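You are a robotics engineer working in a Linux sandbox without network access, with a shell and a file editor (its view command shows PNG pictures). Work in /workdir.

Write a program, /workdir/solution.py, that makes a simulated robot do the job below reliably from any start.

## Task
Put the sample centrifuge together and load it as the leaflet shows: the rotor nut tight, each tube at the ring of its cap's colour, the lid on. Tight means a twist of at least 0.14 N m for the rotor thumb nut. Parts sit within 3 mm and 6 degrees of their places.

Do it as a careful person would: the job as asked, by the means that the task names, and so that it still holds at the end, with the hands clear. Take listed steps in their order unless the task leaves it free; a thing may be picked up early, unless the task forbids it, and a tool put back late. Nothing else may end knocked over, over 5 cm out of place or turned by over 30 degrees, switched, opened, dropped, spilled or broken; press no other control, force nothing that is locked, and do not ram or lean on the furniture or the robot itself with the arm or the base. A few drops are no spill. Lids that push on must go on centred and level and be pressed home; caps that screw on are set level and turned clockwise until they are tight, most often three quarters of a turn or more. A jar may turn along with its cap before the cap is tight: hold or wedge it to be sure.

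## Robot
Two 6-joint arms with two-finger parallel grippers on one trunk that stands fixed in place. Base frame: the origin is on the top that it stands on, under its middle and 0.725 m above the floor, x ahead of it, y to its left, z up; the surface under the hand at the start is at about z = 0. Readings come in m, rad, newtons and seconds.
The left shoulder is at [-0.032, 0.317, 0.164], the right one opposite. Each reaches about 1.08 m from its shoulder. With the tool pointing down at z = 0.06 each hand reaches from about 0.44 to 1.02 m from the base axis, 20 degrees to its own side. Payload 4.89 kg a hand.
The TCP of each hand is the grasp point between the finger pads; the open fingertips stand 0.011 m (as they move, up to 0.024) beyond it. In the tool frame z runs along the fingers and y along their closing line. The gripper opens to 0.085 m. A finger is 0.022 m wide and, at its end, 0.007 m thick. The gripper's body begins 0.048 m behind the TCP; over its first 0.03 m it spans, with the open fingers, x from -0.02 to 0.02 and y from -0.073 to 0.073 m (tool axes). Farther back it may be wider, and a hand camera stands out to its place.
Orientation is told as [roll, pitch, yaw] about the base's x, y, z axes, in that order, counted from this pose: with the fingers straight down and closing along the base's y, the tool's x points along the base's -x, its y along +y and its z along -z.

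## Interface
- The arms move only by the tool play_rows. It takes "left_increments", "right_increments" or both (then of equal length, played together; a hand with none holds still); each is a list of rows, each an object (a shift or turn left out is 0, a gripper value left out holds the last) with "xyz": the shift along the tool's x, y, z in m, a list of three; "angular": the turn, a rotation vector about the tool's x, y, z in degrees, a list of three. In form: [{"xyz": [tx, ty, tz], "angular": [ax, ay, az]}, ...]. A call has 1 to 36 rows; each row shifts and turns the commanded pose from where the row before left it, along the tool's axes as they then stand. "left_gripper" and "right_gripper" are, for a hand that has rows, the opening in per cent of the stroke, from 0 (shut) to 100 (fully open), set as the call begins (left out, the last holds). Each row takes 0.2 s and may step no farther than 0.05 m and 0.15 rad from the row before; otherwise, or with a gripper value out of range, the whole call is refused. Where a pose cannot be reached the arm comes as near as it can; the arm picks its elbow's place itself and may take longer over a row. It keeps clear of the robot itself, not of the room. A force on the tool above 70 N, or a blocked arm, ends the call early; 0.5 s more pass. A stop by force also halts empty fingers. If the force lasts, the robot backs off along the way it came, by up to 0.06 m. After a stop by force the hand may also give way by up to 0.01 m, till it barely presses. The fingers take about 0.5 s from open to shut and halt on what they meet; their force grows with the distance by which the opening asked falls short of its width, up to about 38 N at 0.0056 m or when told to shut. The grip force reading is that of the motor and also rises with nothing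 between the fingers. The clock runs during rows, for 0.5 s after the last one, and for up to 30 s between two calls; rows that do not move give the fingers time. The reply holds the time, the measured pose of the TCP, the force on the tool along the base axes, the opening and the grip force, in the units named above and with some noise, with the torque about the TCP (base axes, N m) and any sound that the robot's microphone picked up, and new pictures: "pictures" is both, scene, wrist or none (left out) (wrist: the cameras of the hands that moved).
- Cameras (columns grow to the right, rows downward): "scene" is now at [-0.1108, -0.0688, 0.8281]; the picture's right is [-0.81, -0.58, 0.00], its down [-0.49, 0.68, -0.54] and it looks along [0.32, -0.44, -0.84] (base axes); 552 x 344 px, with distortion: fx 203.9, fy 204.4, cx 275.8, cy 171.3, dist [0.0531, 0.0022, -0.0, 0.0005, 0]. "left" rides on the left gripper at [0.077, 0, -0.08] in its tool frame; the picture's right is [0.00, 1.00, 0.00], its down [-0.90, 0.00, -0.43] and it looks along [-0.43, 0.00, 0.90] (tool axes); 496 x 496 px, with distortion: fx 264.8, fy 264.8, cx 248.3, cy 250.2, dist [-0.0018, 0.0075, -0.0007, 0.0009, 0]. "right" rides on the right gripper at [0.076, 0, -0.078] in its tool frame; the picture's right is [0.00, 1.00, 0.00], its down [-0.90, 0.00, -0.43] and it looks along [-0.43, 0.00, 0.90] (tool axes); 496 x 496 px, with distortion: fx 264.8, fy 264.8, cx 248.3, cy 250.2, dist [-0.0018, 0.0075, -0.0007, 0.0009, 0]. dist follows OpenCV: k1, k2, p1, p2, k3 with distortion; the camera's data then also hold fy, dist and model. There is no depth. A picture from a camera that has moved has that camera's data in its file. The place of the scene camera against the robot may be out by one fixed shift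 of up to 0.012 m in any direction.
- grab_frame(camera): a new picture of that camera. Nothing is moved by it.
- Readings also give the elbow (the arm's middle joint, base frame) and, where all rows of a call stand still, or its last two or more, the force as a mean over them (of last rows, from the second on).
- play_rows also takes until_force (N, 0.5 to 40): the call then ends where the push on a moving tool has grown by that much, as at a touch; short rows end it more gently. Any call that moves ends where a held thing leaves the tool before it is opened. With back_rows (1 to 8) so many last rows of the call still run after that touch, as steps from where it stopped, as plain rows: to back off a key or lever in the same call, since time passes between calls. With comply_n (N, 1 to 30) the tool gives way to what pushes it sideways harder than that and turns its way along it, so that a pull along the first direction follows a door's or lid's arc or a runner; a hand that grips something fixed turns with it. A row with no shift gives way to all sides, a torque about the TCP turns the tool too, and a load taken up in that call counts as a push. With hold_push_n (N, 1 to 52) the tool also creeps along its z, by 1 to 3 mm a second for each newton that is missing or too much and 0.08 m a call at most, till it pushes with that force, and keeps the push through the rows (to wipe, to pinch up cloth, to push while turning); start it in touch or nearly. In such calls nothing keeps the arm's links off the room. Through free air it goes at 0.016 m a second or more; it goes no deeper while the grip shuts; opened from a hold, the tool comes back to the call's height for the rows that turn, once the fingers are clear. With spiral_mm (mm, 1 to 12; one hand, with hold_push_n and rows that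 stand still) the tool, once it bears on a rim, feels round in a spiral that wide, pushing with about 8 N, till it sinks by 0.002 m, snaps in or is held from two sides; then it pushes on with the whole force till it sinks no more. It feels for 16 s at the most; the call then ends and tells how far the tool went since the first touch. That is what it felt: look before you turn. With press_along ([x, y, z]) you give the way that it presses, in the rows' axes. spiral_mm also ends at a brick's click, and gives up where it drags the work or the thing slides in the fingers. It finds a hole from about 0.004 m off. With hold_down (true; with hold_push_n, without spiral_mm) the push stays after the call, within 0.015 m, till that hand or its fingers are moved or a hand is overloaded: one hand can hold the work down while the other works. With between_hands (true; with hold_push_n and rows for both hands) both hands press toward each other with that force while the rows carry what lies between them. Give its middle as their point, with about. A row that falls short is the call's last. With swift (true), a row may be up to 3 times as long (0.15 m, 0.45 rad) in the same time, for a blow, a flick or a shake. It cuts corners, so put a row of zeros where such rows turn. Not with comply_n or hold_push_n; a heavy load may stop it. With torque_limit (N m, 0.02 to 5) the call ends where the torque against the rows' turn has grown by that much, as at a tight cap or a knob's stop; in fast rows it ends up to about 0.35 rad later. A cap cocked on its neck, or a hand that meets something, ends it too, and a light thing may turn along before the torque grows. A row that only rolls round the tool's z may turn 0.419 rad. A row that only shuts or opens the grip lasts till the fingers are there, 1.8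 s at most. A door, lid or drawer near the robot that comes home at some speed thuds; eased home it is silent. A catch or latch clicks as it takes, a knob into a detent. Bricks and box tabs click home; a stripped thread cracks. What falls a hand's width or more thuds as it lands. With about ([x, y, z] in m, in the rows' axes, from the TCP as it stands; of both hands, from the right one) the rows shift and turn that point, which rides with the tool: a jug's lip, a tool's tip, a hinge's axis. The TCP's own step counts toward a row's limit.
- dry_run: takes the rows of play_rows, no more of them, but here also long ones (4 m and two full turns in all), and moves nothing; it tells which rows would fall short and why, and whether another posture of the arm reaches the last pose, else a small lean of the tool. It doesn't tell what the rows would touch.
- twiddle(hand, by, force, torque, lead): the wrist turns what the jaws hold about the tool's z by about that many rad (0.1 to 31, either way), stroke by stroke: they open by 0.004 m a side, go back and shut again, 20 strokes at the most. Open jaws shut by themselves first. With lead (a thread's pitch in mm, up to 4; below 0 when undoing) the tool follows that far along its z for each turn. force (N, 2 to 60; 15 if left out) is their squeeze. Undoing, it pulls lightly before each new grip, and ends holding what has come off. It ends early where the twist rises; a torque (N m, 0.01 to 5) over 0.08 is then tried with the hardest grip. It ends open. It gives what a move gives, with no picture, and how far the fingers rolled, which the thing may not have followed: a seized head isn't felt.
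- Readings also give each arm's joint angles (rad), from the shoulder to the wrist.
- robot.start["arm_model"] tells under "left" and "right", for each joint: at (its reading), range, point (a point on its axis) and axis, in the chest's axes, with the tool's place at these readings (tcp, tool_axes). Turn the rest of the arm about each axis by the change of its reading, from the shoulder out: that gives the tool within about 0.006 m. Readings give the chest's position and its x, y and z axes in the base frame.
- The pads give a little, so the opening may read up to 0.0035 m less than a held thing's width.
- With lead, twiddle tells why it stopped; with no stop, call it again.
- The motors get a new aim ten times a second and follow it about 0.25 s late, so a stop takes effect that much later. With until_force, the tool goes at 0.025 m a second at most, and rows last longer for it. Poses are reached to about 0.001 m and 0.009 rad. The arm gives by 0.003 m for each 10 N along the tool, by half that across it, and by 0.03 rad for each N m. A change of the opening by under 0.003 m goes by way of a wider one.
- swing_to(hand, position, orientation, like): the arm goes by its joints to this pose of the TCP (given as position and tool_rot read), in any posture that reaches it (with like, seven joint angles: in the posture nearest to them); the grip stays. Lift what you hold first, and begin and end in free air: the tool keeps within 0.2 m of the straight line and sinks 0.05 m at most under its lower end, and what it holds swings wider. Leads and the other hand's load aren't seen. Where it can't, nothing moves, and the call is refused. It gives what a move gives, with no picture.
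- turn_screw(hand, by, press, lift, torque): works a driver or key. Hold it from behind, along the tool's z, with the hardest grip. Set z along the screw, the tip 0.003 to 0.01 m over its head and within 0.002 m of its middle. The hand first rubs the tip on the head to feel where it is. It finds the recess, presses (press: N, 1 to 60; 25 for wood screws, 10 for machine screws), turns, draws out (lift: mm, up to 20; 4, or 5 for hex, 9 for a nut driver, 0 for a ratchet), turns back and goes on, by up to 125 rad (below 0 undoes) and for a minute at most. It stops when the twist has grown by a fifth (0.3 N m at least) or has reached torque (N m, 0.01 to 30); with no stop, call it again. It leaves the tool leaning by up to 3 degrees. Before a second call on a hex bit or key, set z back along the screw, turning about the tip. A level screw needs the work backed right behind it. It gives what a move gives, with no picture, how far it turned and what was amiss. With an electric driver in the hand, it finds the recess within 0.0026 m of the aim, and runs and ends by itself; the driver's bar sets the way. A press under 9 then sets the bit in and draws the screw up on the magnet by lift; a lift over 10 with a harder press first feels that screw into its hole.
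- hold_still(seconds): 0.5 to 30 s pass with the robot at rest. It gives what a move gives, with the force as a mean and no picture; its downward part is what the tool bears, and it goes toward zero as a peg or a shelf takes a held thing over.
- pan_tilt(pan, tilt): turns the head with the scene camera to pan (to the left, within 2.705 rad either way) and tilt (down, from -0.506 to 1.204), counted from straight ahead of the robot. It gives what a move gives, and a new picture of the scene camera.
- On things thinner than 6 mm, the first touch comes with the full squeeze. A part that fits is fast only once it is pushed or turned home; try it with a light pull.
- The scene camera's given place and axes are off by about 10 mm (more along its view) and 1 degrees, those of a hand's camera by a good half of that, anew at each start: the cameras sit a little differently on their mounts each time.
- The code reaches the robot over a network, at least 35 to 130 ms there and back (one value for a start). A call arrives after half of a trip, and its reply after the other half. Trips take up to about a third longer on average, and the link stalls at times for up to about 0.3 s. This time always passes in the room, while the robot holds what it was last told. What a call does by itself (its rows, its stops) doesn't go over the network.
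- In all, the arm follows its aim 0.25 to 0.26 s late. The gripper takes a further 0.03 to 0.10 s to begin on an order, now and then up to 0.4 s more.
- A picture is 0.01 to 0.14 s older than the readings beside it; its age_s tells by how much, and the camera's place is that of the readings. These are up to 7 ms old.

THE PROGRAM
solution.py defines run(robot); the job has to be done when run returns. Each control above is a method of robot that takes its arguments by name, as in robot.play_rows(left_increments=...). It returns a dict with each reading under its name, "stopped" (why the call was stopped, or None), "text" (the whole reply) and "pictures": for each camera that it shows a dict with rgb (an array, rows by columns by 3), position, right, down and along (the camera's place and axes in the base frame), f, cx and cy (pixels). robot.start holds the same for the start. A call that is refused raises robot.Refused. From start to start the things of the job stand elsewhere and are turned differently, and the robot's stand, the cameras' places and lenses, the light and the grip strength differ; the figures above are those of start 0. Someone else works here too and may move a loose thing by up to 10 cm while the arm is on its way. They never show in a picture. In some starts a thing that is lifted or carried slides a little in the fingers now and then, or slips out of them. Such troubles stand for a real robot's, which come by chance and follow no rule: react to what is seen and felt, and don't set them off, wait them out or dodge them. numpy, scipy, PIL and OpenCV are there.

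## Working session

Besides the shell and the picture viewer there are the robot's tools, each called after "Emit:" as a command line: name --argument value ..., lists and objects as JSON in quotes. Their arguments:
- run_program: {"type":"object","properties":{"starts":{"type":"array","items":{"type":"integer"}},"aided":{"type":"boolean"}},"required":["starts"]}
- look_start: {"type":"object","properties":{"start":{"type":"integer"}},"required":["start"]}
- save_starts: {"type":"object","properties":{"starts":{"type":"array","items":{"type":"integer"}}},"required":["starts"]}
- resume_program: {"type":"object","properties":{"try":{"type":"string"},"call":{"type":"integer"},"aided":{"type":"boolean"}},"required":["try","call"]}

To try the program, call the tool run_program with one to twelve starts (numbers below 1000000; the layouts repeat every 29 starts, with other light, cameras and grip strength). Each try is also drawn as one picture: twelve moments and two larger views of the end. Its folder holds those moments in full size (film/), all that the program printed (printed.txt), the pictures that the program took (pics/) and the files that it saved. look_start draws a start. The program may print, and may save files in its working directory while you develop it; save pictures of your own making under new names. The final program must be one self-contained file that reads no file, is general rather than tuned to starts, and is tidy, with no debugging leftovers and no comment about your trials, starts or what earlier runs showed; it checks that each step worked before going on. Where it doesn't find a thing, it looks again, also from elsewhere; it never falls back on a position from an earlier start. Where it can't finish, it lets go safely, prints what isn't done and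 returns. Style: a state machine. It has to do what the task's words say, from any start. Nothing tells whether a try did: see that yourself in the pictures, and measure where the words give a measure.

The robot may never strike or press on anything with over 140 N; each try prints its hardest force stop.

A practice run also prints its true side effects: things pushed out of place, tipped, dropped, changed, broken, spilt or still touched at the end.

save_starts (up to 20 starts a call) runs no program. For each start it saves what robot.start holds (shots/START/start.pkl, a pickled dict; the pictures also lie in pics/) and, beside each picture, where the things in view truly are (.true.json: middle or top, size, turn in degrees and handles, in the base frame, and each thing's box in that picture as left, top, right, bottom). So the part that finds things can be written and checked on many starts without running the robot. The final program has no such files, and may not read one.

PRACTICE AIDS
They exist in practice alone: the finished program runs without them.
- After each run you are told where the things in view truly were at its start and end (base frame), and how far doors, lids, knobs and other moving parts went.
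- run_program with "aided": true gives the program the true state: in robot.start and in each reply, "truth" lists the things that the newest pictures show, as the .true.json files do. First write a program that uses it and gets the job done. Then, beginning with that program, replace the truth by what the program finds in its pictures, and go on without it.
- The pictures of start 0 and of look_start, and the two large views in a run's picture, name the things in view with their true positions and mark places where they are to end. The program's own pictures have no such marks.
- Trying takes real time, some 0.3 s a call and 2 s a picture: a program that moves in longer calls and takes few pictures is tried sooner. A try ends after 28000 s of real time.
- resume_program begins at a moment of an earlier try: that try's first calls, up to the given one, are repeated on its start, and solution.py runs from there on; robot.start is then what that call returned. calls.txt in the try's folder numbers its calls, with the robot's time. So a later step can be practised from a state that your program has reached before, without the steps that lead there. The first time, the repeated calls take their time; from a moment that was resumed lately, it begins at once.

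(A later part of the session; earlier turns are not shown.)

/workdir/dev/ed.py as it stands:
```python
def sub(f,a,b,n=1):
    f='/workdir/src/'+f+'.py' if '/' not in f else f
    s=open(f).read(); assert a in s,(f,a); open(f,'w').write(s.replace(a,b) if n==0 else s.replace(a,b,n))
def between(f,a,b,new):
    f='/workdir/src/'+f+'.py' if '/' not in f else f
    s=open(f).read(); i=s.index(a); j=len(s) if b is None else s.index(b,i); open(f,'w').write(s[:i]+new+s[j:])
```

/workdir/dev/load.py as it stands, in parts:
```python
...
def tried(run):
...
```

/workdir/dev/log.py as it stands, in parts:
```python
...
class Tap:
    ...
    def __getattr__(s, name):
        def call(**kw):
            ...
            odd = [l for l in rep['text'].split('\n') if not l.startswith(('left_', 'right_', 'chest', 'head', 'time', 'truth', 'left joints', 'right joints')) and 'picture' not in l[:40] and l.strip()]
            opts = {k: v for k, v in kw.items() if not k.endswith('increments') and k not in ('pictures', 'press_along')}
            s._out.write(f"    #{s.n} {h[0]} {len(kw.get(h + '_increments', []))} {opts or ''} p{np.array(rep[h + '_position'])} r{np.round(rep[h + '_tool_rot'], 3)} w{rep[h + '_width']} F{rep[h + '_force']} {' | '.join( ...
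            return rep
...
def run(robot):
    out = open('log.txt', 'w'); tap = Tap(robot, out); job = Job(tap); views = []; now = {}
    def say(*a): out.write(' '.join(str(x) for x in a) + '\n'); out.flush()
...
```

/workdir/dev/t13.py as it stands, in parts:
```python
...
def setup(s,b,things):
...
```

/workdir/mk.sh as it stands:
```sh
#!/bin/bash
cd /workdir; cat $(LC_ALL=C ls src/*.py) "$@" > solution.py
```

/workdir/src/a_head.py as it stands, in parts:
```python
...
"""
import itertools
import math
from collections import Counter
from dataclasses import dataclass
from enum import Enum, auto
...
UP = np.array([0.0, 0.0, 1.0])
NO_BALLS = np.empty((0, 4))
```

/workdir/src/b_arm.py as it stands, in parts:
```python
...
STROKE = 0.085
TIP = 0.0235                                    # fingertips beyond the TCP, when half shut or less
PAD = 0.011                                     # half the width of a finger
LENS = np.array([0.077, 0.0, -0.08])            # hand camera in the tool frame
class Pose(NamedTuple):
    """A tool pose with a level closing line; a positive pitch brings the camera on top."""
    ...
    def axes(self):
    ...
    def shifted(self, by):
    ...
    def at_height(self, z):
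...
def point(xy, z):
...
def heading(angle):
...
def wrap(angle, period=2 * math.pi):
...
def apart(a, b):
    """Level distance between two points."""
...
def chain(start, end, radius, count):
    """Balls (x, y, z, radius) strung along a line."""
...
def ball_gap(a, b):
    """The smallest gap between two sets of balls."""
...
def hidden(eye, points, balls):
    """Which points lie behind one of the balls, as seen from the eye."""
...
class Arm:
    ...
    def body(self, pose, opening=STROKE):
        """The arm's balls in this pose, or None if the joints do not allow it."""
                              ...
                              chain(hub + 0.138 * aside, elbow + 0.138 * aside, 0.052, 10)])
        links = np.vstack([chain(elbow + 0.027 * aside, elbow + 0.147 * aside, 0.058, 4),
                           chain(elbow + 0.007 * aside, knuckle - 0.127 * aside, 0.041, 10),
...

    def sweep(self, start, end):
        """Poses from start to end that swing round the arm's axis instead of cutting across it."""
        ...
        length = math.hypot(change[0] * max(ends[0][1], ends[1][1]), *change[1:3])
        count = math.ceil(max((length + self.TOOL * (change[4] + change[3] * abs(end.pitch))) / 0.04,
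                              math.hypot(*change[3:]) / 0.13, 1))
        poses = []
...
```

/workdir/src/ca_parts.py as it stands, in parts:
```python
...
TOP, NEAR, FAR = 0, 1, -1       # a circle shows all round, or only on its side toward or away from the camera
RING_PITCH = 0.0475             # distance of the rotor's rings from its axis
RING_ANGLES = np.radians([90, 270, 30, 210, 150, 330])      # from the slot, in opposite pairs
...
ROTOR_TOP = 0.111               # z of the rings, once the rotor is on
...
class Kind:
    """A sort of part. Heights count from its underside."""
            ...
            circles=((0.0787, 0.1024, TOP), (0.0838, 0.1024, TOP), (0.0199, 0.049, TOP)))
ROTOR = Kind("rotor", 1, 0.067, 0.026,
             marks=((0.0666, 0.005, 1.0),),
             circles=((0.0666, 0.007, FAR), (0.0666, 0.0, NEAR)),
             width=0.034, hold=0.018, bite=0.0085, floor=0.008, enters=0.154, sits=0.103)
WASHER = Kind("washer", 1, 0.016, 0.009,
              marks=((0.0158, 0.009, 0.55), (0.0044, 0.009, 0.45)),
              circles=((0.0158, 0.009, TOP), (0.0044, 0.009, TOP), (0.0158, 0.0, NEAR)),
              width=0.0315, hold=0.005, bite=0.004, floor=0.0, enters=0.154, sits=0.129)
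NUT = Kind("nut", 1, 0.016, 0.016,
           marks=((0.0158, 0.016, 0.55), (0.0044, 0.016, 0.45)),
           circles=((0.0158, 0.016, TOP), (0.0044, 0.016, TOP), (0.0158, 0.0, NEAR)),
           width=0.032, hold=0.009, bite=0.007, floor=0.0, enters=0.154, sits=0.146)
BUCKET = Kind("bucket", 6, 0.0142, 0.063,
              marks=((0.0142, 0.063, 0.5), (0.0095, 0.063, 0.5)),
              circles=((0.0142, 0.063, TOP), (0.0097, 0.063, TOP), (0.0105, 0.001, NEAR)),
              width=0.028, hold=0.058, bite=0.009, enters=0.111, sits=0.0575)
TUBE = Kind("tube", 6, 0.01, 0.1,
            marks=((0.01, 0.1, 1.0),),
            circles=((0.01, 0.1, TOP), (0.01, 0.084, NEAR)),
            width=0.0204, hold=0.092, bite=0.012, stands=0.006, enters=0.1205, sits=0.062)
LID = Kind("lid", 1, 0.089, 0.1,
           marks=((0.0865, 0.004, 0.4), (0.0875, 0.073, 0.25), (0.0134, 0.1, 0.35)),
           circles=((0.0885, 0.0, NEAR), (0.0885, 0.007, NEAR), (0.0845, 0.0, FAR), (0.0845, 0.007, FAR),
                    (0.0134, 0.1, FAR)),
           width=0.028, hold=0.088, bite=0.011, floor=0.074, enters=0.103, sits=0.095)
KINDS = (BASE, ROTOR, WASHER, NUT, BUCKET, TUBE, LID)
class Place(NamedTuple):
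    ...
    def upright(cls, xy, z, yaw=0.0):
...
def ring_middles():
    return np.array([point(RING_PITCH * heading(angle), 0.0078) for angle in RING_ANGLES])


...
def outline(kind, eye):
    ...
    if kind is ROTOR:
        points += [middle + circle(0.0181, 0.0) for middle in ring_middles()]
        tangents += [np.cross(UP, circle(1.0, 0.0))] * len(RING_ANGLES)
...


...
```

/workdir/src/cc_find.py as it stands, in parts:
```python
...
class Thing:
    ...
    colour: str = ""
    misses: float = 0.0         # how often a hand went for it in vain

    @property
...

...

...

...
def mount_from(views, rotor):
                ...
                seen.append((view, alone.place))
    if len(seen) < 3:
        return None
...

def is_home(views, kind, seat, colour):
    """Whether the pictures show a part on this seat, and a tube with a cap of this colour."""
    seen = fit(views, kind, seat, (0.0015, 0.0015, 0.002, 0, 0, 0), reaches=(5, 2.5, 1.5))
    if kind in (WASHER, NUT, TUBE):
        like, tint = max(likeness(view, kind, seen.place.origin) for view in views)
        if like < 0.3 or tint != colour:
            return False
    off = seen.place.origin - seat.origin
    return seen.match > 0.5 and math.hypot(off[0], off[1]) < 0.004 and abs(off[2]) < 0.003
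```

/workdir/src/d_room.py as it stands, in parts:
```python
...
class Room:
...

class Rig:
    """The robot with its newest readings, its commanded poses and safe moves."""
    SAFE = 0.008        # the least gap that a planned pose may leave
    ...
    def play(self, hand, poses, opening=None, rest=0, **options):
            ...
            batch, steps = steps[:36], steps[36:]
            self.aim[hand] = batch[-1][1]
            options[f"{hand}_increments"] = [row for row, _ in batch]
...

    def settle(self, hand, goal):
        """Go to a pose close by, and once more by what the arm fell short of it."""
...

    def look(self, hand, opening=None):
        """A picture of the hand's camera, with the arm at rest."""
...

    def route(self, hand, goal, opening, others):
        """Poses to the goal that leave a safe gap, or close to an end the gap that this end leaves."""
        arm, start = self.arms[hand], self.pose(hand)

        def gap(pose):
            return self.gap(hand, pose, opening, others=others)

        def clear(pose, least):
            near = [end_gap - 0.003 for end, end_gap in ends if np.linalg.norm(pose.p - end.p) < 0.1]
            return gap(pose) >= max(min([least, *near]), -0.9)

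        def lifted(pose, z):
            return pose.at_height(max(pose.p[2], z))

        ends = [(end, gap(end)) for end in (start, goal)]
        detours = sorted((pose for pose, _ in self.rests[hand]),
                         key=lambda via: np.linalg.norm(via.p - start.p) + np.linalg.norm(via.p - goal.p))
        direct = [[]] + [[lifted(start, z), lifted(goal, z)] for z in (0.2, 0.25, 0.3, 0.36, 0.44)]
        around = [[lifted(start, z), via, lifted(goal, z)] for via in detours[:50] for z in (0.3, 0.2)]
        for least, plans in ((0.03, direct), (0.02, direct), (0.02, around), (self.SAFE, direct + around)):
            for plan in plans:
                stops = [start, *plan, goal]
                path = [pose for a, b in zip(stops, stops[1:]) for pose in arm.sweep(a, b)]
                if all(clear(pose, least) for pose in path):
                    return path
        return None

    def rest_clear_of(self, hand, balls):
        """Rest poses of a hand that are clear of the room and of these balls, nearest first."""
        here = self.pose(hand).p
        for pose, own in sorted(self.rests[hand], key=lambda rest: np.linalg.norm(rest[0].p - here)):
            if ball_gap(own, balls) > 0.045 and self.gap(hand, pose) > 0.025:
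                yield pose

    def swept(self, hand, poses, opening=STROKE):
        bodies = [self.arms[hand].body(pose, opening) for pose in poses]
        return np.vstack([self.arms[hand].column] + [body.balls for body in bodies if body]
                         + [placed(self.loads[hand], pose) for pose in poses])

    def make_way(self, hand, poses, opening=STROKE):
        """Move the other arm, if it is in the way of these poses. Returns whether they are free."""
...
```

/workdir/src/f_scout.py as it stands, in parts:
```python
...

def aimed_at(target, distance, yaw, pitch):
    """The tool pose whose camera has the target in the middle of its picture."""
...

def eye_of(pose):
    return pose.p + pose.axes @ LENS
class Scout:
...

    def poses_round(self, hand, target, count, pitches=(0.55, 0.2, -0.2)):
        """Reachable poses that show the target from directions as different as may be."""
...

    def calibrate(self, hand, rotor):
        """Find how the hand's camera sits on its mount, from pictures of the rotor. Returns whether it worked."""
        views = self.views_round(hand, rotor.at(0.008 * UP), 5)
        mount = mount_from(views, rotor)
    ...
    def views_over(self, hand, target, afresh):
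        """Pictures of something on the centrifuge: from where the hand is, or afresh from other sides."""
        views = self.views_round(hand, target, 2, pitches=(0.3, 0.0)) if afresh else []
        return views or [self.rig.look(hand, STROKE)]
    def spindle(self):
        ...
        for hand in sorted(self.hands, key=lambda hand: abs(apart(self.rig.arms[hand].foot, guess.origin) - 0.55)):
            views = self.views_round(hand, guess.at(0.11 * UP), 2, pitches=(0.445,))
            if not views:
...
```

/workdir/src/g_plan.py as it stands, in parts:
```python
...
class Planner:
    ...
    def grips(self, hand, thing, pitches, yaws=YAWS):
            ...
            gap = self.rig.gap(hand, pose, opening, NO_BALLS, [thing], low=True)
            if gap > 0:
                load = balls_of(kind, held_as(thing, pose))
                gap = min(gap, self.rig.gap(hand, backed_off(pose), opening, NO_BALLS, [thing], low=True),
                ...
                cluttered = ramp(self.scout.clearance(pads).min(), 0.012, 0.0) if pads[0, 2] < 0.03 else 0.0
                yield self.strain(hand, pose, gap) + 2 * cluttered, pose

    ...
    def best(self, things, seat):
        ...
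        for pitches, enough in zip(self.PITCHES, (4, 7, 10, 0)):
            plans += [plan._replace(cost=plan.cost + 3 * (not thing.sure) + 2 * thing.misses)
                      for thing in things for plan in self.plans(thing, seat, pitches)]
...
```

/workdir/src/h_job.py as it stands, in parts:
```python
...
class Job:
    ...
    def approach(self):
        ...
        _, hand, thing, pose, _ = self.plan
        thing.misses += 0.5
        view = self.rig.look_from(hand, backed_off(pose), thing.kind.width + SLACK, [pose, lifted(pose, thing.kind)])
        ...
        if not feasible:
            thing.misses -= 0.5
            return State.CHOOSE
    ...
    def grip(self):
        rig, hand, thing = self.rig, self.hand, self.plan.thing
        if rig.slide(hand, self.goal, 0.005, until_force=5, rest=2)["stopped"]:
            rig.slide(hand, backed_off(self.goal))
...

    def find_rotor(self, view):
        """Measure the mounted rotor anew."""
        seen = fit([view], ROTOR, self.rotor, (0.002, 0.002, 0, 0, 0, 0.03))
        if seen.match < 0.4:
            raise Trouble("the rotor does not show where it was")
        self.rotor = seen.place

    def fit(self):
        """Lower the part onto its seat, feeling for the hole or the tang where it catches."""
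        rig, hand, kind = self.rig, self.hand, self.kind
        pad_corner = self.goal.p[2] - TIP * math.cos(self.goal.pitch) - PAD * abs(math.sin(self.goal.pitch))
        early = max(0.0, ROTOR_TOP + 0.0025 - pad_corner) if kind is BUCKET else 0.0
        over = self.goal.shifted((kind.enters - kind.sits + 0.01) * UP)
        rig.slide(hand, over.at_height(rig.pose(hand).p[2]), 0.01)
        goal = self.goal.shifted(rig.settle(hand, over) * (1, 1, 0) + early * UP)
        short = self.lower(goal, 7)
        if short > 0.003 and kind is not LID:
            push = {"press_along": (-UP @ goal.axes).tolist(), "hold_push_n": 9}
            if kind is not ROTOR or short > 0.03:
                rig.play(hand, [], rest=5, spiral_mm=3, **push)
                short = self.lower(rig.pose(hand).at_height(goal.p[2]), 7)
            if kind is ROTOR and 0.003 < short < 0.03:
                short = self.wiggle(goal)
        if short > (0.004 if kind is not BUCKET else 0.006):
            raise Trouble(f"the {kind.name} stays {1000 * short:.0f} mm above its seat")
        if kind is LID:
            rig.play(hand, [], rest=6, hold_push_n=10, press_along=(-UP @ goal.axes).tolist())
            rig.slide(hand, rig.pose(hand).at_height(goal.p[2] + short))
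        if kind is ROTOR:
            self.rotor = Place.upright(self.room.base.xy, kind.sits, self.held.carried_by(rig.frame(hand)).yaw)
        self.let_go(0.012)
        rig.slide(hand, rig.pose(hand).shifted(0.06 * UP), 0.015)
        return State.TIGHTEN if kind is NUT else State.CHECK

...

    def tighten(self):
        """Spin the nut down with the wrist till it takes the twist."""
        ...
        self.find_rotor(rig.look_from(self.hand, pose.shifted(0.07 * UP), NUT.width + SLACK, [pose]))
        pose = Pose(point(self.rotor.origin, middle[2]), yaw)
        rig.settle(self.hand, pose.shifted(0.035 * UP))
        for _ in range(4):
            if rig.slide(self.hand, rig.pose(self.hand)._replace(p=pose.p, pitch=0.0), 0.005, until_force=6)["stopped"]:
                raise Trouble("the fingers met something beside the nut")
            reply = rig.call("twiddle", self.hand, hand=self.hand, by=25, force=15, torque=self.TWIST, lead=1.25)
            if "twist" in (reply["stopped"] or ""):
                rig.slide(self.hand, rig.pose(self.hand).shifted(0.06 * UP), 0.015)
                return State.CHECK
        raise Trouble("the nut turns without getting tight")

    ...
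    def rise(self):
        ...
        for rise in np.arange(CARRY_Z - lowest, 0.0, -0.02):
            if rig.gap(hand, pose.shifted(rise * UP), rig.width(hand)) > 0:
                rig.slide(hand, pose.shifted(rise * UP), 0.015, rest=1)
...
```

```bash
cd /workdir/dev; cat > t19.py <<'E'
from load import *
NAME={'rotor':'rotor','washer':'clamp washer','nut':'rotor thumb nut','bucket':'steel bucket','tube':'capped tube','lid':'dome lid'}
K={k.name:k for k in KINDS}
def things(tr): return [] if tr is None else tr if isinstance(tr,list) else tr['things']
def held_truth(v):
    k=K[v.m['step'].split()[0]]; held=Place(*v.m['held']); c=held.carried_by(v.tool).at(k.height/2*UP)
    ts=[t for t in things(v.m['truth']) if t['name'].endswith(NAME[k.name])]
    if not ts: return k,held,None,None
    t=min(ts,key=lambda t:np.linalg.norm(t['centre']-c)); return k,held,t,(t['centre']-c)@v.tool.axes
if __name__=='__main__':
  for run in sys.argv[1:]:
    for v in tried(run):
        if v.m['held'] is not None:
            k,held,t,d=held_truth(v); new=in_hand(v,k,held)
            print(run,v.m['n'],v.m['step'],'w',v.opening,'true d',None if t is None else (np.round(d*1000,1),t['tilt']),'meas d',np.round(1000*(new.at(k.height/2*UP)-held.at(k.height/2*UP)),1),np.degrees(Rotation.from_matrix(new.axes@held.axes.T).as_rotvec()).round(1))
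E
python3 t19.py 020_start9 020_start2
```

```text
020_start9 31 rotor w 0.033 true d (array([1.5, 0.1, 5.3]), 0) meas d [0.4 0.4 3.4] [ 0.  -0.3 -1. ]
020_start9 49 rotor w 0.033 true d (array([ 1.1, -0.7,  2. ]), 1) meas d [-0.1  0.   0.2] [ 0. -1. -0.]
020_start9 61 washer w 0.0305 true d (array([ 0.4, -0.3,  0. ]), 0) meas d [-0.5  0.6 -1.5] [ 0.  -1.2  0. ]
020_start9 75 nut w 0.0313 true d (array([ 1.1, -0.1, -0.7]), 2) meas d [-2.6  0.5  1.7] [ 0.1 -0.   0. ]
020_start9 98 bucket 1 w 0.0278 true d (array([1. , 0.1, 0.4]), 1) meas d [ 4.1  0.6 -5.1] [-0.1  3.8  0. ]
020_start9 106 bucket 1 w 0.0266 true d (array([-3.6, -0.6,  2.4]), 4) meas d [-4.3 -0.2 -0.2] [ 0.2 -4.6 -0. ]
020_start9 118 bucket 2 w 0.0265 true d (array([-0.4,  0.2,  0. ]), 1) meas d [ 0.4 -0.3 -1.3] [-0.5  0.1 -0. ]
020_start9 130 bucket 3 w 0.0281 true d (array([0.6, 0. , 0.3]), 1) meas d [ 0.1  0.3 -0.8] [0.  0.5 0. ]
020_start9 145 bucket 4 w 0.0278 true d (array([ 0.1, -0.4,  0.5]), 0) meas d [-1.  -1.7 -1.2] [ 0.5 -0.1  0. ]
020_start9 159 bucket 5 w 0.0275 true d (array([-0.6, -0.3, -0.5]), 1) meas d [-2.2 -0.2 -1.2] [ 0.7 -0.2  0. ]
020_start9 173 bucket 6 w 0.0276 true d (array([ 1. ,  0.1, -0.2]), 0) meas d [ 0.1  0.4 -0.6] [-0.1  0.1  0. ]
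020_start9 185 tube 1 w 0.02 true d (array([-0.3,  0.1,  0.4]), 0) meas d [-2.   0.2 -0.7] [ 0.1 -1.2  0. ]
020_start9 197 tube 2 w 0.0203 true d (array([-0.3, -0.7, -0.7]), 1) meas d [ 0.7 -0.7 -0.3] [-0.   1.1 -0. ]
020_start9 208 tube 3 w 0.0205 true d (array([ 0.2,  0.2, -0.4]), 0) meas d [-1.5  0.7 -0.7] [-0.  -1.4 -0. ]
020_start9 221 tube 4 w 0.0202 true d (array([-0.2, -0.2,  0.5]), 0) meas d [-1.3 -1.3 -0.9] [ 0.  -0.5 -0. ]
020_start9 233 tube 5 w 0.0198 true d (array([ 0.8, -0.3,  0. ]), 0) meas d [-0.3 -0.9 -1.4] [0.1 1.  0. ]
020_start9 245 tube 6 w 0.02 true d (array([ 1.7,  0. , -0.3]), 0) meas d [ 1.   0.2 -0.2] [-0.  -0.3  0. ]
020_start9 258 lid w 0.0278 true d (array([ 5.2, -0.2, -0.2]), 0) meas d [ 4.9  0.7 -1.5] [-0.1  0.2 -0. ]
020_start2 46 rotor w 0.0337 true d (array([-0.2, -0.2, -0.2]), 0) meas d [-0.9 -1.6 -1.2] [0.4 0.1 0. ]
020_start2 60 washer w 0.0317 true d (array([-1.5,  0.3,  0.1]), 0) meas d [-0.6  0.4 -1.1] [-0.  -0.7 -0. ]
020_start2 74 nut w 0.0315 true d (array([ 1. , -0.1, -0.8]), 4) meas d [-2.3  1.   2.6] [ 0.4 -0.4  0.1]
020_start2 100 bucket 1 w 0.0265 true d (array([-1.7, -0.4, -0.5]), 1) meas d [-0.9 -0.4 -0.8] [0.1 0.2 0. ]
020_start2 116 bucket 2 w 0.0281 true d (array([-1.8,  0.3, -0.2]), 1) meas d [-3.6 -0.2 -1.3] [-0.3 -0.5  0. ]
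020_start2 129 bucket 3 w 0.028 true d (array([ 0.3,  0.2, -0.5]), 1) meas d [ 0.3 -0.1  0. ] [-0.1  0.3 -0. ]
020_start2 142 bucket 4 w 0.0276 true d (array([ 0.5,  0.3, -0.4]), 1) meas d [-0.5  1.1 -0.3] [ 0.2 -0.3 -0. ]
```

```bash
cd /workdir/dev; python3 - <<'E'
from ed import *
# rotor model
sub('ca_parts','RING_PITCH = 0.0475 ','RING_PITCH = 0.047  ')
sub('ca_parts','''marks=((0.0666, 0.005, 1.0),),
             circles=((0.0666, 0.007, FAR), (0.0666, 0.0, NEAR)),''','''marks=((0.066, 0.005, 1.0),),
             circles=((0.066, 0.0075, FAR), (0.0662, 0.0007, NEAR)),''')
sub('ca_parts','heading(angle), 0.0078)','heading(angle), 0.008)')
sub('ca_parts','circle(0.0181, 0.0)','circle(0.018, 0.0)')
sub('ca_parts','Kind("rotor", 1, 0.067,','Kind("rotor", 1, 0.066,')
# elbow
sub('b_arm','chain(elbow + 0.027 * aside, elbow + 0.147 * aside, 0.058, 4)','chain(elbow + 0.02 * aside, elbow + 0.15 * aside, 0.07, 4)')
sub('b_arm','def sweep(self, start, end):','def sweep(self, start, end, step):')
sub('b_arm','abs(end.pitch))) / 0.04,','abs(end.pitch))) / step,')
sub('b_arm','math.hypot(*change[3:]) / 0.13, 1))','math.hypot(*change[3:]) / (3.2 * step), 1))')
sub('a_head','import itertools\n','import heapq\nimport itertools\n')
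between('d_room','    def settle(','    def look(','''    def settle(self, hand, goal, spot=(0, 0, 0)):
        """Come down to the goal in stages, each making up for what a spot of the tool frame missed sideways.

        Returns how far the aim has to be shifted for that.
        """
        offset = np.zeros(3)
        for height in (0.012, 0.008, 0.004, 0.0):
            reply = self.slide(hand, goal.shifted(offset + height * UP), 0.005, until_force=6, rest=1)
            miss = (goal.p + goal.axes @ spot - self.frame(hand).at(spot)) * (1, 1, 0)
            if reply["stopped"] or np.linalg.norm(miss) < 0.0004:
                break
            offset += np.clip(0.8 * miss, -0.003, 0.003)
        return offset

''')
between('d_room','    def route(','    def swept(','''    def route(self, hand, goal, opening, others):
        """Poses to the goal that leave a safe gap, or near a tight end a gap that grows from there on."""
        arm, start = self.arms[hand], self.pose(hand)
        ends = [(end, self.gap(hand, end, opening, others=others)) for end in (start, goal)]

        def clear(pose, least):
            near = [gap - 0.003 + 0.15 * np.linalg.norm(pose.p - end.p) for end, gap in ends]
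            return self.gap(hand, pose, opening, others=others) >= max(min(least, *near), -0.9)

        def leg(first, last, least):
            poses = arm.sweep(first, last, 0.04 if least > self.SAFE else 0.02)
            return poses if all(clear(pose, least) for pose in poses) else None

        if min(gap for _, gap in ends) < -0.9:
            return None
        tops = [[end.at_height(max(end.p[2], z)) for end in (start, goal)] for z in (0.2, 0.25, 0.3, 0.36, 0.44)]
        for least in (0.03, 0.02, self.SAFE):
            for stops in [[], *tops]:
                legs = [leg(*pair, least) for pair in zip([start, *stops], [*stops, goal])]
                if all(legs):
                    return sum(legs, [])
            if least < 0.03:
                chance = np.random.default_rng(0)
                stations = [Pose(end.p + chance.normal(0.07 * UP, 0.07), end.yaw + chance.normal(0, 0.6),
                                 end.pitch * chance.random()) for end in (start, goal) for _ in range(40)]
                stations += [*sum(tops, []), *(pose for pose, _ in self.rests[hand])]
                path = shortest_path(start, goal, [pose for pose in stations if clear(pose, least)],
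                                     functools.partial(leg, least=least))
                if path:
                    return path
        return None

    def rests_clear_of(self, hand, balls):
        """Rest poses of a hand that are clear of the room and of these balls: the roomy and near ones first."""
        here = self.pose(hand).p
        rests = [(max(0.045 - ball_gap(own, balls), 0), np.linalg.norm(pose.p - here), pose)
                 for pose, own in self.rests[hand] if self.room.wall_gap(own) > 0.02]
        for lacking, _, pose in sorted(rests, key=lambda rest: rest[:2]):
            if lacking < 0.03 and self.gap(hand, pose) > 0.02:
                yield pose

    def can_make_way(self, hand, poses, opening):
        """Whether the other arm has a rest pose that leaves room for these poses."""
        other = self.other(hand)
        return (apart(poses[0].p, self.arms[other].foot) > 0.36
                or next(self.rests_clear_of(other, self.swept(hand, poses, opening)), None) is not None)

''')
sub('d_room','rest_clear_of','rests_clear_of',0)
sub('h_job','rest_clear_of','rests_clear_of',0)
sub('a_head','import heapq\n','import functools\nimport heapq\n')
sub('d_room','''class Rig:
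''','''def shortest_path(start, goal, stations, leg):
    """A* search from start to goal by way of the stations; leg gives the poses between two, or None."""
    def distance(a, b):
        return np.linalg.norm(a.p - b.p) + 0.03 * abs(wrap(a.yaw - b.yaw)) + 0.03

    nodes, paths, queue = [start, goal, *stations], {}, [(0.0, 0.0, 0, 0)]
    for _ in range(600):
        while queue and queue[0][2] in paths:
            heapq.heappop(queue)
        if not queue:
            break
        _, cost, index, parent = heapq.heappop(queue)
        poses = leg(nodes[parent], nodes[index]) if index else []
        if poses is None:
            continue
        paths[index] = paths.get(parent, []) + poses
        if index == 1:
            return paths[index]
        for other, node in enumerate(nodes):
            if other not in paths:
                total = cost + distance(nodes[index], node)
                heapq.heappush(queue, (total + 1.5 * distance(node, goal), total, other, index))
    return None


class Rig:
''')
# calibration views
between('f_scout','def aimed_at','def eye_of','''def aimed_at(target, distance, yaw, pitch, aside=0.0):
    """The tool pose whose camera has the target in the middle of its picture, or aside of it and a little higher."""
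    pose = Pose(np.asarray(target, float), yaw, pitch)
    ray = LENS_AXIS + (0, aside, 0) - 0.6 * abs(aside) * LENS_DOWN
    return pose.shifted(-pose.axes @ (LENS + distance * ray / np.linalg.norm(ray)))


''')
between('f_scout','    def poses_round','    def calibrate','''    def poses_round(self, hand, target, framings, pitches):
        """For each framing (least distance, aside) a pose that shows the target, from sides as unlike as may be."""
        rig, arm, chosen = self.rig, self.rig.arms[hand], []
        rim = target + circle(0.07, 0.0, 6)
        posts = np.vstack([Room.POLE, *(each.column for each in rig.arms.values())])

        def novelty(yaw, pitch):
            return min((math.hypot(wrap(yaw - other.yaw), 2 * (pitch - other.pitch)) for other in chosen), default=1)

        for least, aside in framings:
            choices = []
            for yaw, pitch in itertools.product(np.radians(np.arange(-180, 180, 20)), pitches):
                for farther in (0.0, 0.03, 0.06, 0.1, 0.14):
                    pose = aimed_at(target, least + farther, yaw, pitch, aside)
                    if rig.gap(hand, pose) > 0.022 and not hidden(
                            eye_of(pose), rim, np.vstack([arm.body(pose).shoulder, posts])).any():
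                        choices.append((novelty(yaw, pitch) * (1 - 4 * farther), pose))
                        break
            chosen += [max(choices, key=lambda choice: choice[0])[1]] if choices else []
        return sorted(chosen, key=lambda pose: arm.body(pose).roll)

    def views_round(self, hand, target, framings, pitches):
        views = []
        for pose in self.poses_round(hand, target, framings, pitches):
            try:
                views.append(self.note(self.rig.look_from(hand, pose, STROKE)))
            except NoWay:
                continue
        return views

''')
sub('f_scout','views = self.views_round(hand, rotor.at(0.008 * UP), 5)','''framings = ((0.2, 0.0), (0.2, 0.0), (0.24, 0.45), (0.24, -0.45), (0.4, 0.4), (0.4, -0.4))
        views = self.views_round(hand, rotor.at(0.008 * UP), framings, (0.55, 0.2, -0.2))''')
sub('f_scout','self.views_round(hand, target, 2, pitches=(0.3, 0.0))','self.views_round(hand, target, [(0.17, 0.0)] * 2, (0.3, 0.0))')
sub('f_scout','self.views_round(hand, guess.at(0.11 * UP), 2, pitches=(0.445,))','self.views_round(hand, guess.at(0.11 * UP), [(0.19, 0.0)] * 2, (0.445,))')
sub('cc_find','''    if len(seen) < 3:''','''    if len(seen) < 4:''')
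sub('cc_find','''    misses: float = 0.0         # how often a hand went for it in vain
''','''    tries: Counter = field(default_factory=Counter)     # how often each hand has gone for it
''')
sub('a_head','from dataclasses import dataclass','from dataclasses import dataclass, field')
sub('g_plan','2 * thing.misses)','2 * thing.tries[plan.hand])')
sub('h_job','thing.misses += 0.5','thing.tries[hand] += 1')
sub('h_job','thing.misses -= 0.5','thing.tries[hand] -= 1')
sub('g_plan','''            if gap > 0:
                pads =''','''            if gap > 0 and self.rig.can_make_way(hand, [pose, backed_off(pose), lifted(pose, kind)], opening):
                cramped = self.rig.gap(hand, pose.shifted(CARRY_Z * UP), kind.width, NO_BALLS) < Rig.SAFE
                pads =''')
sub('g_plan','+ 2 * cluttered, pose','+ 2 * cluttered + 1.5 * cramped, pose')
between('cc_find','def is_home',None,'''def is_home(views, kind, seat, colour):
    """Whether the pictures show a part on this seat, and a tube with a cap of this colour."""
    seen = fit(views, kind, seat, (0.0015, 0.0015, 0, 0, 0, 0), reaches=(4, 2.5, 1.5))
    if kind in (WASHER, NUT, TUBE):
        like, tint = max(likeness(view, kind, seen.place.origin) for view in views)
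        if like < 0.3 or tint != colour:
            return False
    return seen.match > 0.45 and apart(seen.place.origin, seat.origin) < 0.0025
''')
# job
sub('h_job','''        if rig.slide(hand, self.goal, 0.005, until_force=5, rest=2)["stopped"]:''','''        lag = (rig.aim[hand].origin - rig.pose(hand).p) * (0.8, 0.8, 0)
        if rig.slide(hand, self.goal.shifted(lag), 0.005, until_force=5, rest=1)["stopped"]:''')
sub('d_room','self.aim[hand] = batch[-1][1]','self.aim[hand] = Place(*batch[-1][1])')
between('h_job','    def find_rotor','    def tighten','''    def find_rotor(self, view):
        """Measure the mounted rotor anew; it has some play on the tang."""
        seen = max((fit([view], ROTOR, self.rotor.changed(np.array([0, 0, 0, 0, 0, turn])), (0.002, 0.002, 0, 0, 0, 0.03))
                    for turn in (0.0, 0.05, -0.05)), key=lambda each: each.match)
        if seen.match < 0.4:
            raise Trouble("the rotor does not show where it was")
        self.rotor = seen.place

    def fit(self):
        """Lower the part onto its seat, feeling for the hole or the tang where it catches."""
        rig, hand, kind, goal = self.rig, self.hand, self.kind, self.goal
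        goal = goal.shifted(rig.settle(hand, goal.shifted((kind.enters - kind.sits + 0.004) * UP), self.held.origin))
        if kind is BUCKET:
            pad_corner = goal.p[2] - TIP * math.cos(goal.pitch) - PAD * abs(math.sin(goal.pitch))
            goal = goal.shifted(max(0.0, ROTOR_TOP + 0.0025 - pad_corner) * UP)
        push = {"press_along": (-UP @ goal.axes).tolist(), "hold_push_n": 9}
        short = self.lower(goal, 7)
        for turn in (0.0, 0.0, 0.06, -0.06) if kind is ROTOR else (0.0,):
            if short > 0.004:
                if turn:
                    rig.slide(hand, put_pose(self.held, self.seat().origin + (short + 0.003) * UP, goal.yaw + turn), 0.003)
                rig.play(hand, [], rest=5, spiral_mm=3, **push)
                short = self.lower(rig.pose(hand).at_height(goal.p[2]), 7)
        if short > 0.004:
            raise Trouble(f"the {kind.name} stays {1000 * short:.0f} mm above its seat")
        if kind is LID:
            rig.play(hand, [], rest=6, **push)
            rig.slide(hand, rig.pose(hand).at_height(goal.p[2] + short))
        self.let_go(0.012)
        rig.slide(hand, rig.pose(hand).shifted(0.075 * UP), 0.015)
        return State.TIGHTEN if kind is NUT else State.CHECK

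''')
between('h_job','        pose = Pose(point(self.rotor.origin, middle[2]), yaw)','            reply = rig.call("twiddle"','''        pose = Pose(point(self.rotor.origin, middle[2]), yaw)
        pose = pose.shifted(rig.settle(self.hand, pose.shifted(0.025 * UP)))
        for _ in range(6):
            if rig.slide(self.hand, pose, 0.005, until_force=6)["stopped"]:
                raise Trouble("the fingers met something beside the nut")
''')
sub('h_job','''                rig.slide(self.hand, rig.pose(self.hand).shifted(0.06 * UP), 0.015)
                return State.CHECK
''','''                rig.slide(self.hand, rig.pose(self.hand).shifted(0.07 * UP), 0.015)
                return State.CHECK
            pose = Pose(point(rig.pose(self.hand).p, middle[2]), rig.pose(self.hand).yaw)
''')
sub('h_job','rig.width(hand)) > 0:','rig.width(hand)) > Rig.SAFE:')
sub('/workdir/dev/log.py',"""F{rep[h + '_force']} {""","""F{rep[h + '_force']} e{np.round(1000 * (rep[h + '_position'] - s.rig.aim[h][0]), 1)} {""")
sub('/workdir/dev/log.py',"job = Job(tap);","job = Job(tap); tap.rig = job.rig;")
sub('/workdir/dev/log.py',"""            opts = {""","""            if any(w in ' '.join(odd) for w in ('leant', 'struck', 'thud', 'heard', 'sound', 'left the', 'blocked', 'above 70')): print(f'#{s.n}', ' | '.join(odd)[:140])
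            opts = {""")
E
cd ..; ./mk.sh dev/log.py; cd dev; python3 t12.py 3 22 5; cat > t20.py <<'E'
from t13 import *
import time
job=setup(2,(.33,-.04),[]); job.room.wall=-.586; rig=job.rig
rig.readings['right_position']=[.1102,-.0601,.1435]; rig.readings['right_tool_rot']=[0,0,1.834]
t=Thing(BUCKET,Place.upright((.11,-.06),0),1); rig.loads['right']=balls_of(BUCKET,held_as(t,grip_pose(t,1.834,0)))
t0=time.time(); p=rig.route('right',Pose(np.array([.355,-.08,.2625]),-1.04),.028,rig.arms['left'].column); print(time.time()-t0,p and [(q.p.round(2).tolist(),round(rig.gap('right',q,.028),3)) for q in p])
E
python3 t20.py
```

```text
3 (0.23, 0.01) ro:r(1.9) wa:l0.6(10.5)>0.36,-0.13 nu:l0.6(10.6)>0.36,-0.14 bu:l(1.4) bu:r(1.3) bu:r(2.6) bu:l(2.9) bu:r0.26(5.3) bu:l-0.35(15.2) tu:l(0.5) tu:r(0.2) tu:r(0.1) tu:l(0.0) tu:l(0.2) tu:l(0.3) li:l(0.0) 30s
  left: []
5 (0.28, 0.01) ro:l(1.5) wa:l(0.0) nu:l0.35(3.6) bu:r(1.4) bu:r(1.3) bu:l(1.6) bu:l(1.9) bu:l(2.1) bu:l(2.3) tu:l(0.6) tu:r(0.2) tu:r(0.1) tu:l(0.1) tu:l(0.2) tu:l(0.3) li:l(0.0) 33s
  left: []
22 (0.33, -0.44) ro:r(1.7) wa:r0.68(18.8)>0.40,-0.27 nu:r(0.0) bu:r0.17(4.1) bu:r(1.3) bu:r(1.5) bu:r0.17(3.0) bu:r-0.17(4.1) bu:r0.35(5.0) tu:r0.17(2.9) tu:r(0.1) tu:r(0.3) tu:r(0.1) tu:r(1.6) tu:r(0.2) li:r(0.0) 17s
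  left: []
0.889127254486084 [([0.11, -0.05, 0.15], 0.017), ([0.12, -0.05, 0.16], 0.02), ([0.12, -0.04, 0.17], 0.023), ([0.12, -0.04, 0.18], 0.026), ([0.13, -0.03, 0.19], 0.029), ([0.13, -0.02, 0.19], 0.033), ([0.14, -0.02, 0.2], 0.037), ([0.15, -0.02, 0.21], 0.039), ([0.16, -0.02, 0.22], 0.042), ([0.18, -0.02, 0.22], 0.044), ([0.19, -0.02, 0.23], 0.047), ([0.2, -0.02, 0.24], 0.05), ([0.22, -0.02, 0.25], 0.041), ([0.23, -0.02, 0.25], 0.031), ([0.24, -0.02, 0.26], 0.025), ([0.26, -0.03, 0.27], 0.023), ([0.27, -0.03, 0.27], 0.028), ([0.28, -0.03, 0.28], 0.035), ([0.3, -0.04, 0.29], 0.042), ([0.31, -0.04, 0.29], 0.049), ([0.33, -0.05, 0.3], 0.056), ([0.34, -0.05, 0.31], 0.063), ([0.35, -0.07, 0.29], 0.04), ([0.36, -0.08, 0.26], 0.017)]
```

Emit:
run_program --starts '[2,3,22,23]' --aided true

```text
start 2: the program ran to its end; ended at 2294 s after 225 calls; force stops 0; side effects: none; picture: runs/021_start2/film.png
truly, at the start (base frame, m): rotor middle [0.288, 0.197, 0.013], turned -65.0 degrees; clamp washer middle [0.073, 0.195, 0.005], turned -7.0 degrees; red capped tube middle [0.351, -0.329, 0.056], turned -80.0 degrees; steel bucket middle [0.46, -0.414, 0.032], turned 77.0 degrees; blue capped tube middle [0.331, -0.208, 0.056], turned -80.0 degrees; steel bucket middle [0.297, -0.529, 0.032], turned -165.0 degrees; yellow capped tube middle [0.338, -0.249, 0.056], turned -80.0 degrees; steel bucket middle [0.432, -0.204, 0.032], turned 124.0 degrees; red capped tube middle [0.365, -0.41, 0.056], turned -80.0 degrees; blue capped tube middle [0.345, -0.289, 0.056], turned -80.0 degrees; steel bucket middle [0.11, -0.061, 0.032], turned -90.0 degrees; yellow capped tube middle [0.358, -0.37, 0.056], turned -80.0 degrees; dome lid middle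 [0.512, 0.222, 0.05], turned -90.0 degrees; rotor thumb nut middle [0.213, 0.38, 0.008], turned 34.0 degrees; centrifuge leaflet middle [0.581, -0.164, 0.133], turned -89.0 degrees; centrifuge base middle [0.33, -0.04, 0.077], turned -90.0 degrees
truly, at the end (base frame, m): rotor middle [0.329, -0.039, 0.116], turned -90.0 degrees; clamp washer middle [0.328, -0.039, 0.134], turned -35.0 degrees; steel bucket middle [0.078, -0.307, 0.032], turned 171.0 degrees; red capped tube middle [0.351, -0.329, 0.056], turned -80.0 degrees; steel bucket middle [0.46, -0.414, 0.032], turned 77.0 degrees; blue capped tube middle [0.331, -0.208, 0.056], turned -80.0 degrees; steel bucket middle [0.297, -0.529, 0.032], turned -165.0 degrees; yellow capped tube middle [0.338, -0.249, 0.056], turned -80.0 degrees; steel bucket middle [0.432, -0.204, 0.032], turned 124.0 degrees; red capped tube middle [0.365, -0.41, 0.056], turned -80.0 degrees; steel bucket middle [0.189, -0.297, 0.032], turned -30.0 degrees; blue capped tube middle [0.345, -0.289, 0.056], turned -80.0 degrees; steel bucket middle [0.11, -0.061, 0.032], turned -90.0 degrees; yellow capped tube middle [0.358, -0.37, 0.056], turned -80.0 degrees; dome lid middle [0.512, 0.222, 0.05], turned -90.0 degrees; rotor thumb nut middle [0.303, -0.006, 0.119], turned -104.0 degrees
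tighten: the nut turns without getting tight
tighten: the nut turns without getting tight
tighten: the nut turns without getting tight
check: the nut does not show in its place
check: the nut does not show in its place
Not done: nut, bucket 1, bucket 2, bucket 3, bucket 4, bucket 5, bucket 6, tube 1, tube 2, tube 3, tube 4, tube 5, tube 6, lid
calls 225 time 2294.2 pics 100 cpu 178

start 3: the program ran to its end; ended at 1032 s after 229 calls; force stops 0; side effects: none; picture: runs/021_start3/film.png
truly, at the start (base frame, m): rotor middle [0.175, 0.233, 0.013], turned -85.0 degrees; steel bucket middle [0.089, -0.001, 0.032], turned -105.0 degrees; red capped tube middle [0.293, -0.253, 0.056], turned -84.0 degrees; steel bucket middle [0.366, -0.235, 0.032], turned 133.0 degrees; blue capped tube middle [0.279, -0.131, 0.056], turned -84.0 degrees; steel bucket middle [0.203, -0.298, 0.032], turned -150.0 degrees; yellow capped tube middle [0.284, -0.172, 0.056], turned -84.0 degrees; steel bucket middle [0.198, -0.178, 0.032], turned 34.0 degrees; red capped tube middle [0.302, -0.335, 0.056], turned -84.0 degrees; steel bucket middle [0.406, -0.366, 0.032], turned 103.0 degrees; blue capped tube middle [0.288, -0.212, 0.056], turned -84.0 degrees; steel bucket middle [0.221, -0.395, 0.032], turned 163.0 degrees; yellow capped tube middle [0.297, -0.294, 0.056], turned -84.0 degrees; dome lid middle [0.388, 0.266, 0.05], turned -93.0 degrees; rotor thumb nut middle [0.173, 0.366, 0.008], turned 41.0 degrees; centrifuge leaflet middle [0.524, -0.1, 0.133], turned -90.0 degrees
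truly, at the end (base frame, m): rotor middle [0.23, 0.01, 0.116], turned -87.0 degrees; clamp washer middle [0.23, 0.01, 0.134], turned -79.0 degrees; steel bucket middle [0.089, -0.001, 0.032], turned -105.0 degrees; red capped tube middle [0.294, -0.255, 0.056], turned -77.0 degrees; steel bucket middle [0.278, 0.013, 0.09], turned 118.0 degrees; blue capped tube middle [0.279, -0.131, 0.056], turned -84.0 degrees; steel bucket middle [0.205, 0.049, 0.09], turned 30.0 degrees; yellow capped tube middle [0.284, -0.171, 0.056], turned -84.0 degrees; steel bucket middle [0.184, 0.007, 0.09], turned -74.0 degrees; red capped tube middle [0.303, -0.333, 0.056], turned -86.0 degrees; steel bucket middle [0.255, -0.029, 0.09], turned 91.0 degrees; blue capped tube middle [0.289, -0.212, 0.056], turned -84.0 degrees; steel bucket middle [0.084, 0.09, 0.012], turned 67.0 degrees; yellow capped tube middle [0.298, -0.294, 0.056], turned -84.0 degrees; dome lid middle [0.388, 0.266, 0.05], turned -93.0 degrees; rotor thumb nut middle [0.23, 0.01, 0.146], turned 42.0 degrees
check: the nut does not show in its place
carry: the right arm did not arrive: it fell short
fit: the bucket stays 11 mm above its seat
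fit: the bucket stays 11 mm above its seat
Not done: bucket 5, bucket 6, tube 1, tube 2, tube 3, tube 4, tube 5, tube 6, lid
calls 229 time 1031.6 pics 83 cpu 175

start 22: the program ran to its end; ended at 321 s after 76 calls; force stops 0; side effects: none; picture: runs/021_start22/film.png
truly, at the start (base frame, m): rotor middle [0.283, -0.224, 0.013], turned 163.0 degrees; red capped tube middle [0.337, -0.75, 0.056], turned -97.0 degrees; blue capped tube middle [0.351, -0.628, 0.056], turned -97.0 degrees; steel bucket middle [0.486, -0.537, 0.032], turned -64.0 degrees; yellow capped tube middle [0.346, -0.669, 0.056], turned -97.0 degrees; steel bucket middle [0.41, -0.659, 0.032], turned -170.0 degrees; red capped tube middle [0.327, -0.831, 0.056], turned -97.0 degrees; steel bucket middle [0.444, -0.608, 0.032], turned -22.0 degrees; blue capped tube middle [0.341, -0.709, 0.056], turned -97.0 degrees; yellow capped tube middle [0.332, -0.791, 0.056], turned -97.0 degrees; dome lid middle [0.527, -0.123, 0.05], turned 174.0 degrees; rotor thumb nut middle [0.296, -0.098, 0.008], turned 86.0 degrees; centrifuge base middle [0.33, -0.44, 0.077], turned -90.0 degrees; centrifuge leaflet middle [0.624, -0.55, 0.133], turned -90.0 degrees; lentils jar middle [0.688, -0.055, 0.048], turned -90.0 degrees; rice jar middle [0.68, 0.04, 0.048], turned -104.0 degrees
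truly, at the end (base frame, m): rotor middle [0.331, -0.44, 0.116], turned 90.0 degrees; clamp washer middle [0.15, -0.487, 0.005], turned 14.0 degrees; steel bucket middle [0.133, -0.885, 0.032], turned -177.0 degrees; red capped tube middle [0.337, -0.75, 0.056], turned -97.0 degrees; steel bucket middle [0.159, -0.601, 0.032], turned -164.0 degrees; blue capped tube middle [0.351, -0.628, 0.056], turned -97.0 degrees; steel bucket middle [0.486, -0.537, 0.032], turned -64.0 degrees; yellow capped tube middle [0.346, -0.669, 0.056], turned -97.0 degrees; steel bucket middle [0.41, -0.659, 0.032], turned -170.0 degrees; red capped tube middle [0.327, -0.831, 0.056], turned -97.0 degrees; steel bucket middle [0.444, -0.608, 0.032], turned -22.0 degrees; blue capped tube middle [0.341, -0.709, 0.056], turned -97.0 degrees; steel bucket middle [0.098, -0.779, 0.032], turned 69.0 degrees; yellow capped tube middle [0.332, -0.791, 0.056], turned -97.0 degrees; dome lid middle [0.527, -0.123, 0.05], turned 174.0 degrees; rotor thumb nut middle [0.296, -0.098, 0.008], turned 86.0 degrees
grip: the fingers met something on their way to the washer
grip: the fingers met something on their way to the washer
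grip: the fingers met something on their way to the washer
grip: the fingers met something on their way to the washer
grip: the fingers met something on their way to the washer
grip: the fingers met something on their way to the washer
grip: the fingers met something on their way to the washer
grip: the fingers met something on their way to the washer
Not done: washer, nut, bucket 1, bucket 2, bucket 3, bucket 4, bucket 5, bucket 6, tube 1, tube 2, tube 3, tube 4, tube 5, tube 6, lid
calls 76 time 321.2 pics 34 cpu 87

start 23: the program ran to its end; ended at 1424 s after 331 calls; force stops 0; side effects: none; picture: runs/021_start23/film.png
truly, at the start (base frame, m): rotor middle [0.267, -0.272, 0.013], turned -94.0 degrees; clamp washer middle [0.286, -0.115, 0.005], turned 35.0 degrees; red capped tube middle [0.343, -0.804, 0.056], turned -86.0 degrees; blue capped tube middle [0.334, -0.681, 0.056], turned -86.0 degrees; steel bucket middle [0.371, -0.962, 0.032], turned 157.0 degrees; yellow capped tube middle [0.337, -0.722, 0.056], turned -86.0 degrees; steel bucket middle [0.091, -0.85, 0.032], turned -169.0 degrees; red capped tube middle [0.349, -0.885, 0.056], turned -86.0 degrees; steel bucket middle [0.174, -0.99, 0.032], turned 86.0 degrees; blue capped tube middle [0.34, -0.763, 0.056], turned -86.0 degrees; steel bucket middle [0.078, -0.721, 0.032], turned -143.0 degrees; yellow capped tube middle [0.346, -0.844, 0.056], turned -86.0 degrees; dome lid middle [0.488, -0.32, 0.05], turned -101.0 degrees; rotor thumb nut middle [0.498, -0.151, 0.008], turned 134.0 degrees; bucket holder middle [0.265, -0.79, 0.016], turned -90.0 degrees; tube holder middle [0.341, -0.783, 0.021], turned -86.0 degrees
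truly, at the end (base frame, m): rotor middle [0.33, -0.54, 0.116], turned -92.0 degrees; clamp washer middle [0.33, -0.54, 0.134], turned -59.0 degrees; steel bucket middle [0.309, -0.499, 0.09], turned 50.0 degrees; red capped tube middle [0.283, -0.538, 0.112], turned 167.0 degrees; steel bucket middle [0.306, -0.579, 0.09], turned -9.0 degrees; blue capped tube middle [0.305, -0.579, 0.112], turned -164.0 degrees; yellow capped tube middle [0.309, -0.499, 0.112], turned 88.0 degrees; steel bucket middle [0.377, -0.542, 0.09], turned -67.0 degrees; red capped tube middle [0.378, -0.542, 0.112], turned -11.0 degrees; steel bucket middle [0.283, -0.538, 0.09], turned -1.0 degrees; blue capped tube middle [0.355, -0.5, 0.112], turned 48.0 degrees; steel bucket middle [0.355, -0.5, 0.09], turned 37.0 degrees; dome lid middle [0.331, -0.539, 0.145], turned -146.0 degrees; rotor thumb nut middle [0.33, -0.54, 0.146], turned 95.0 degrees; purple filter middle [0.325, -0.052, 0.009], turned -90.0 degrees; white filter middle [0.325, 0.004, 0.009], turned -90.0 degrees
check: the lid does not show in its place
check: the lid does not show in its place
Not done: lid
calls 331 time 1423.5 pics 130 cpu 267
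```

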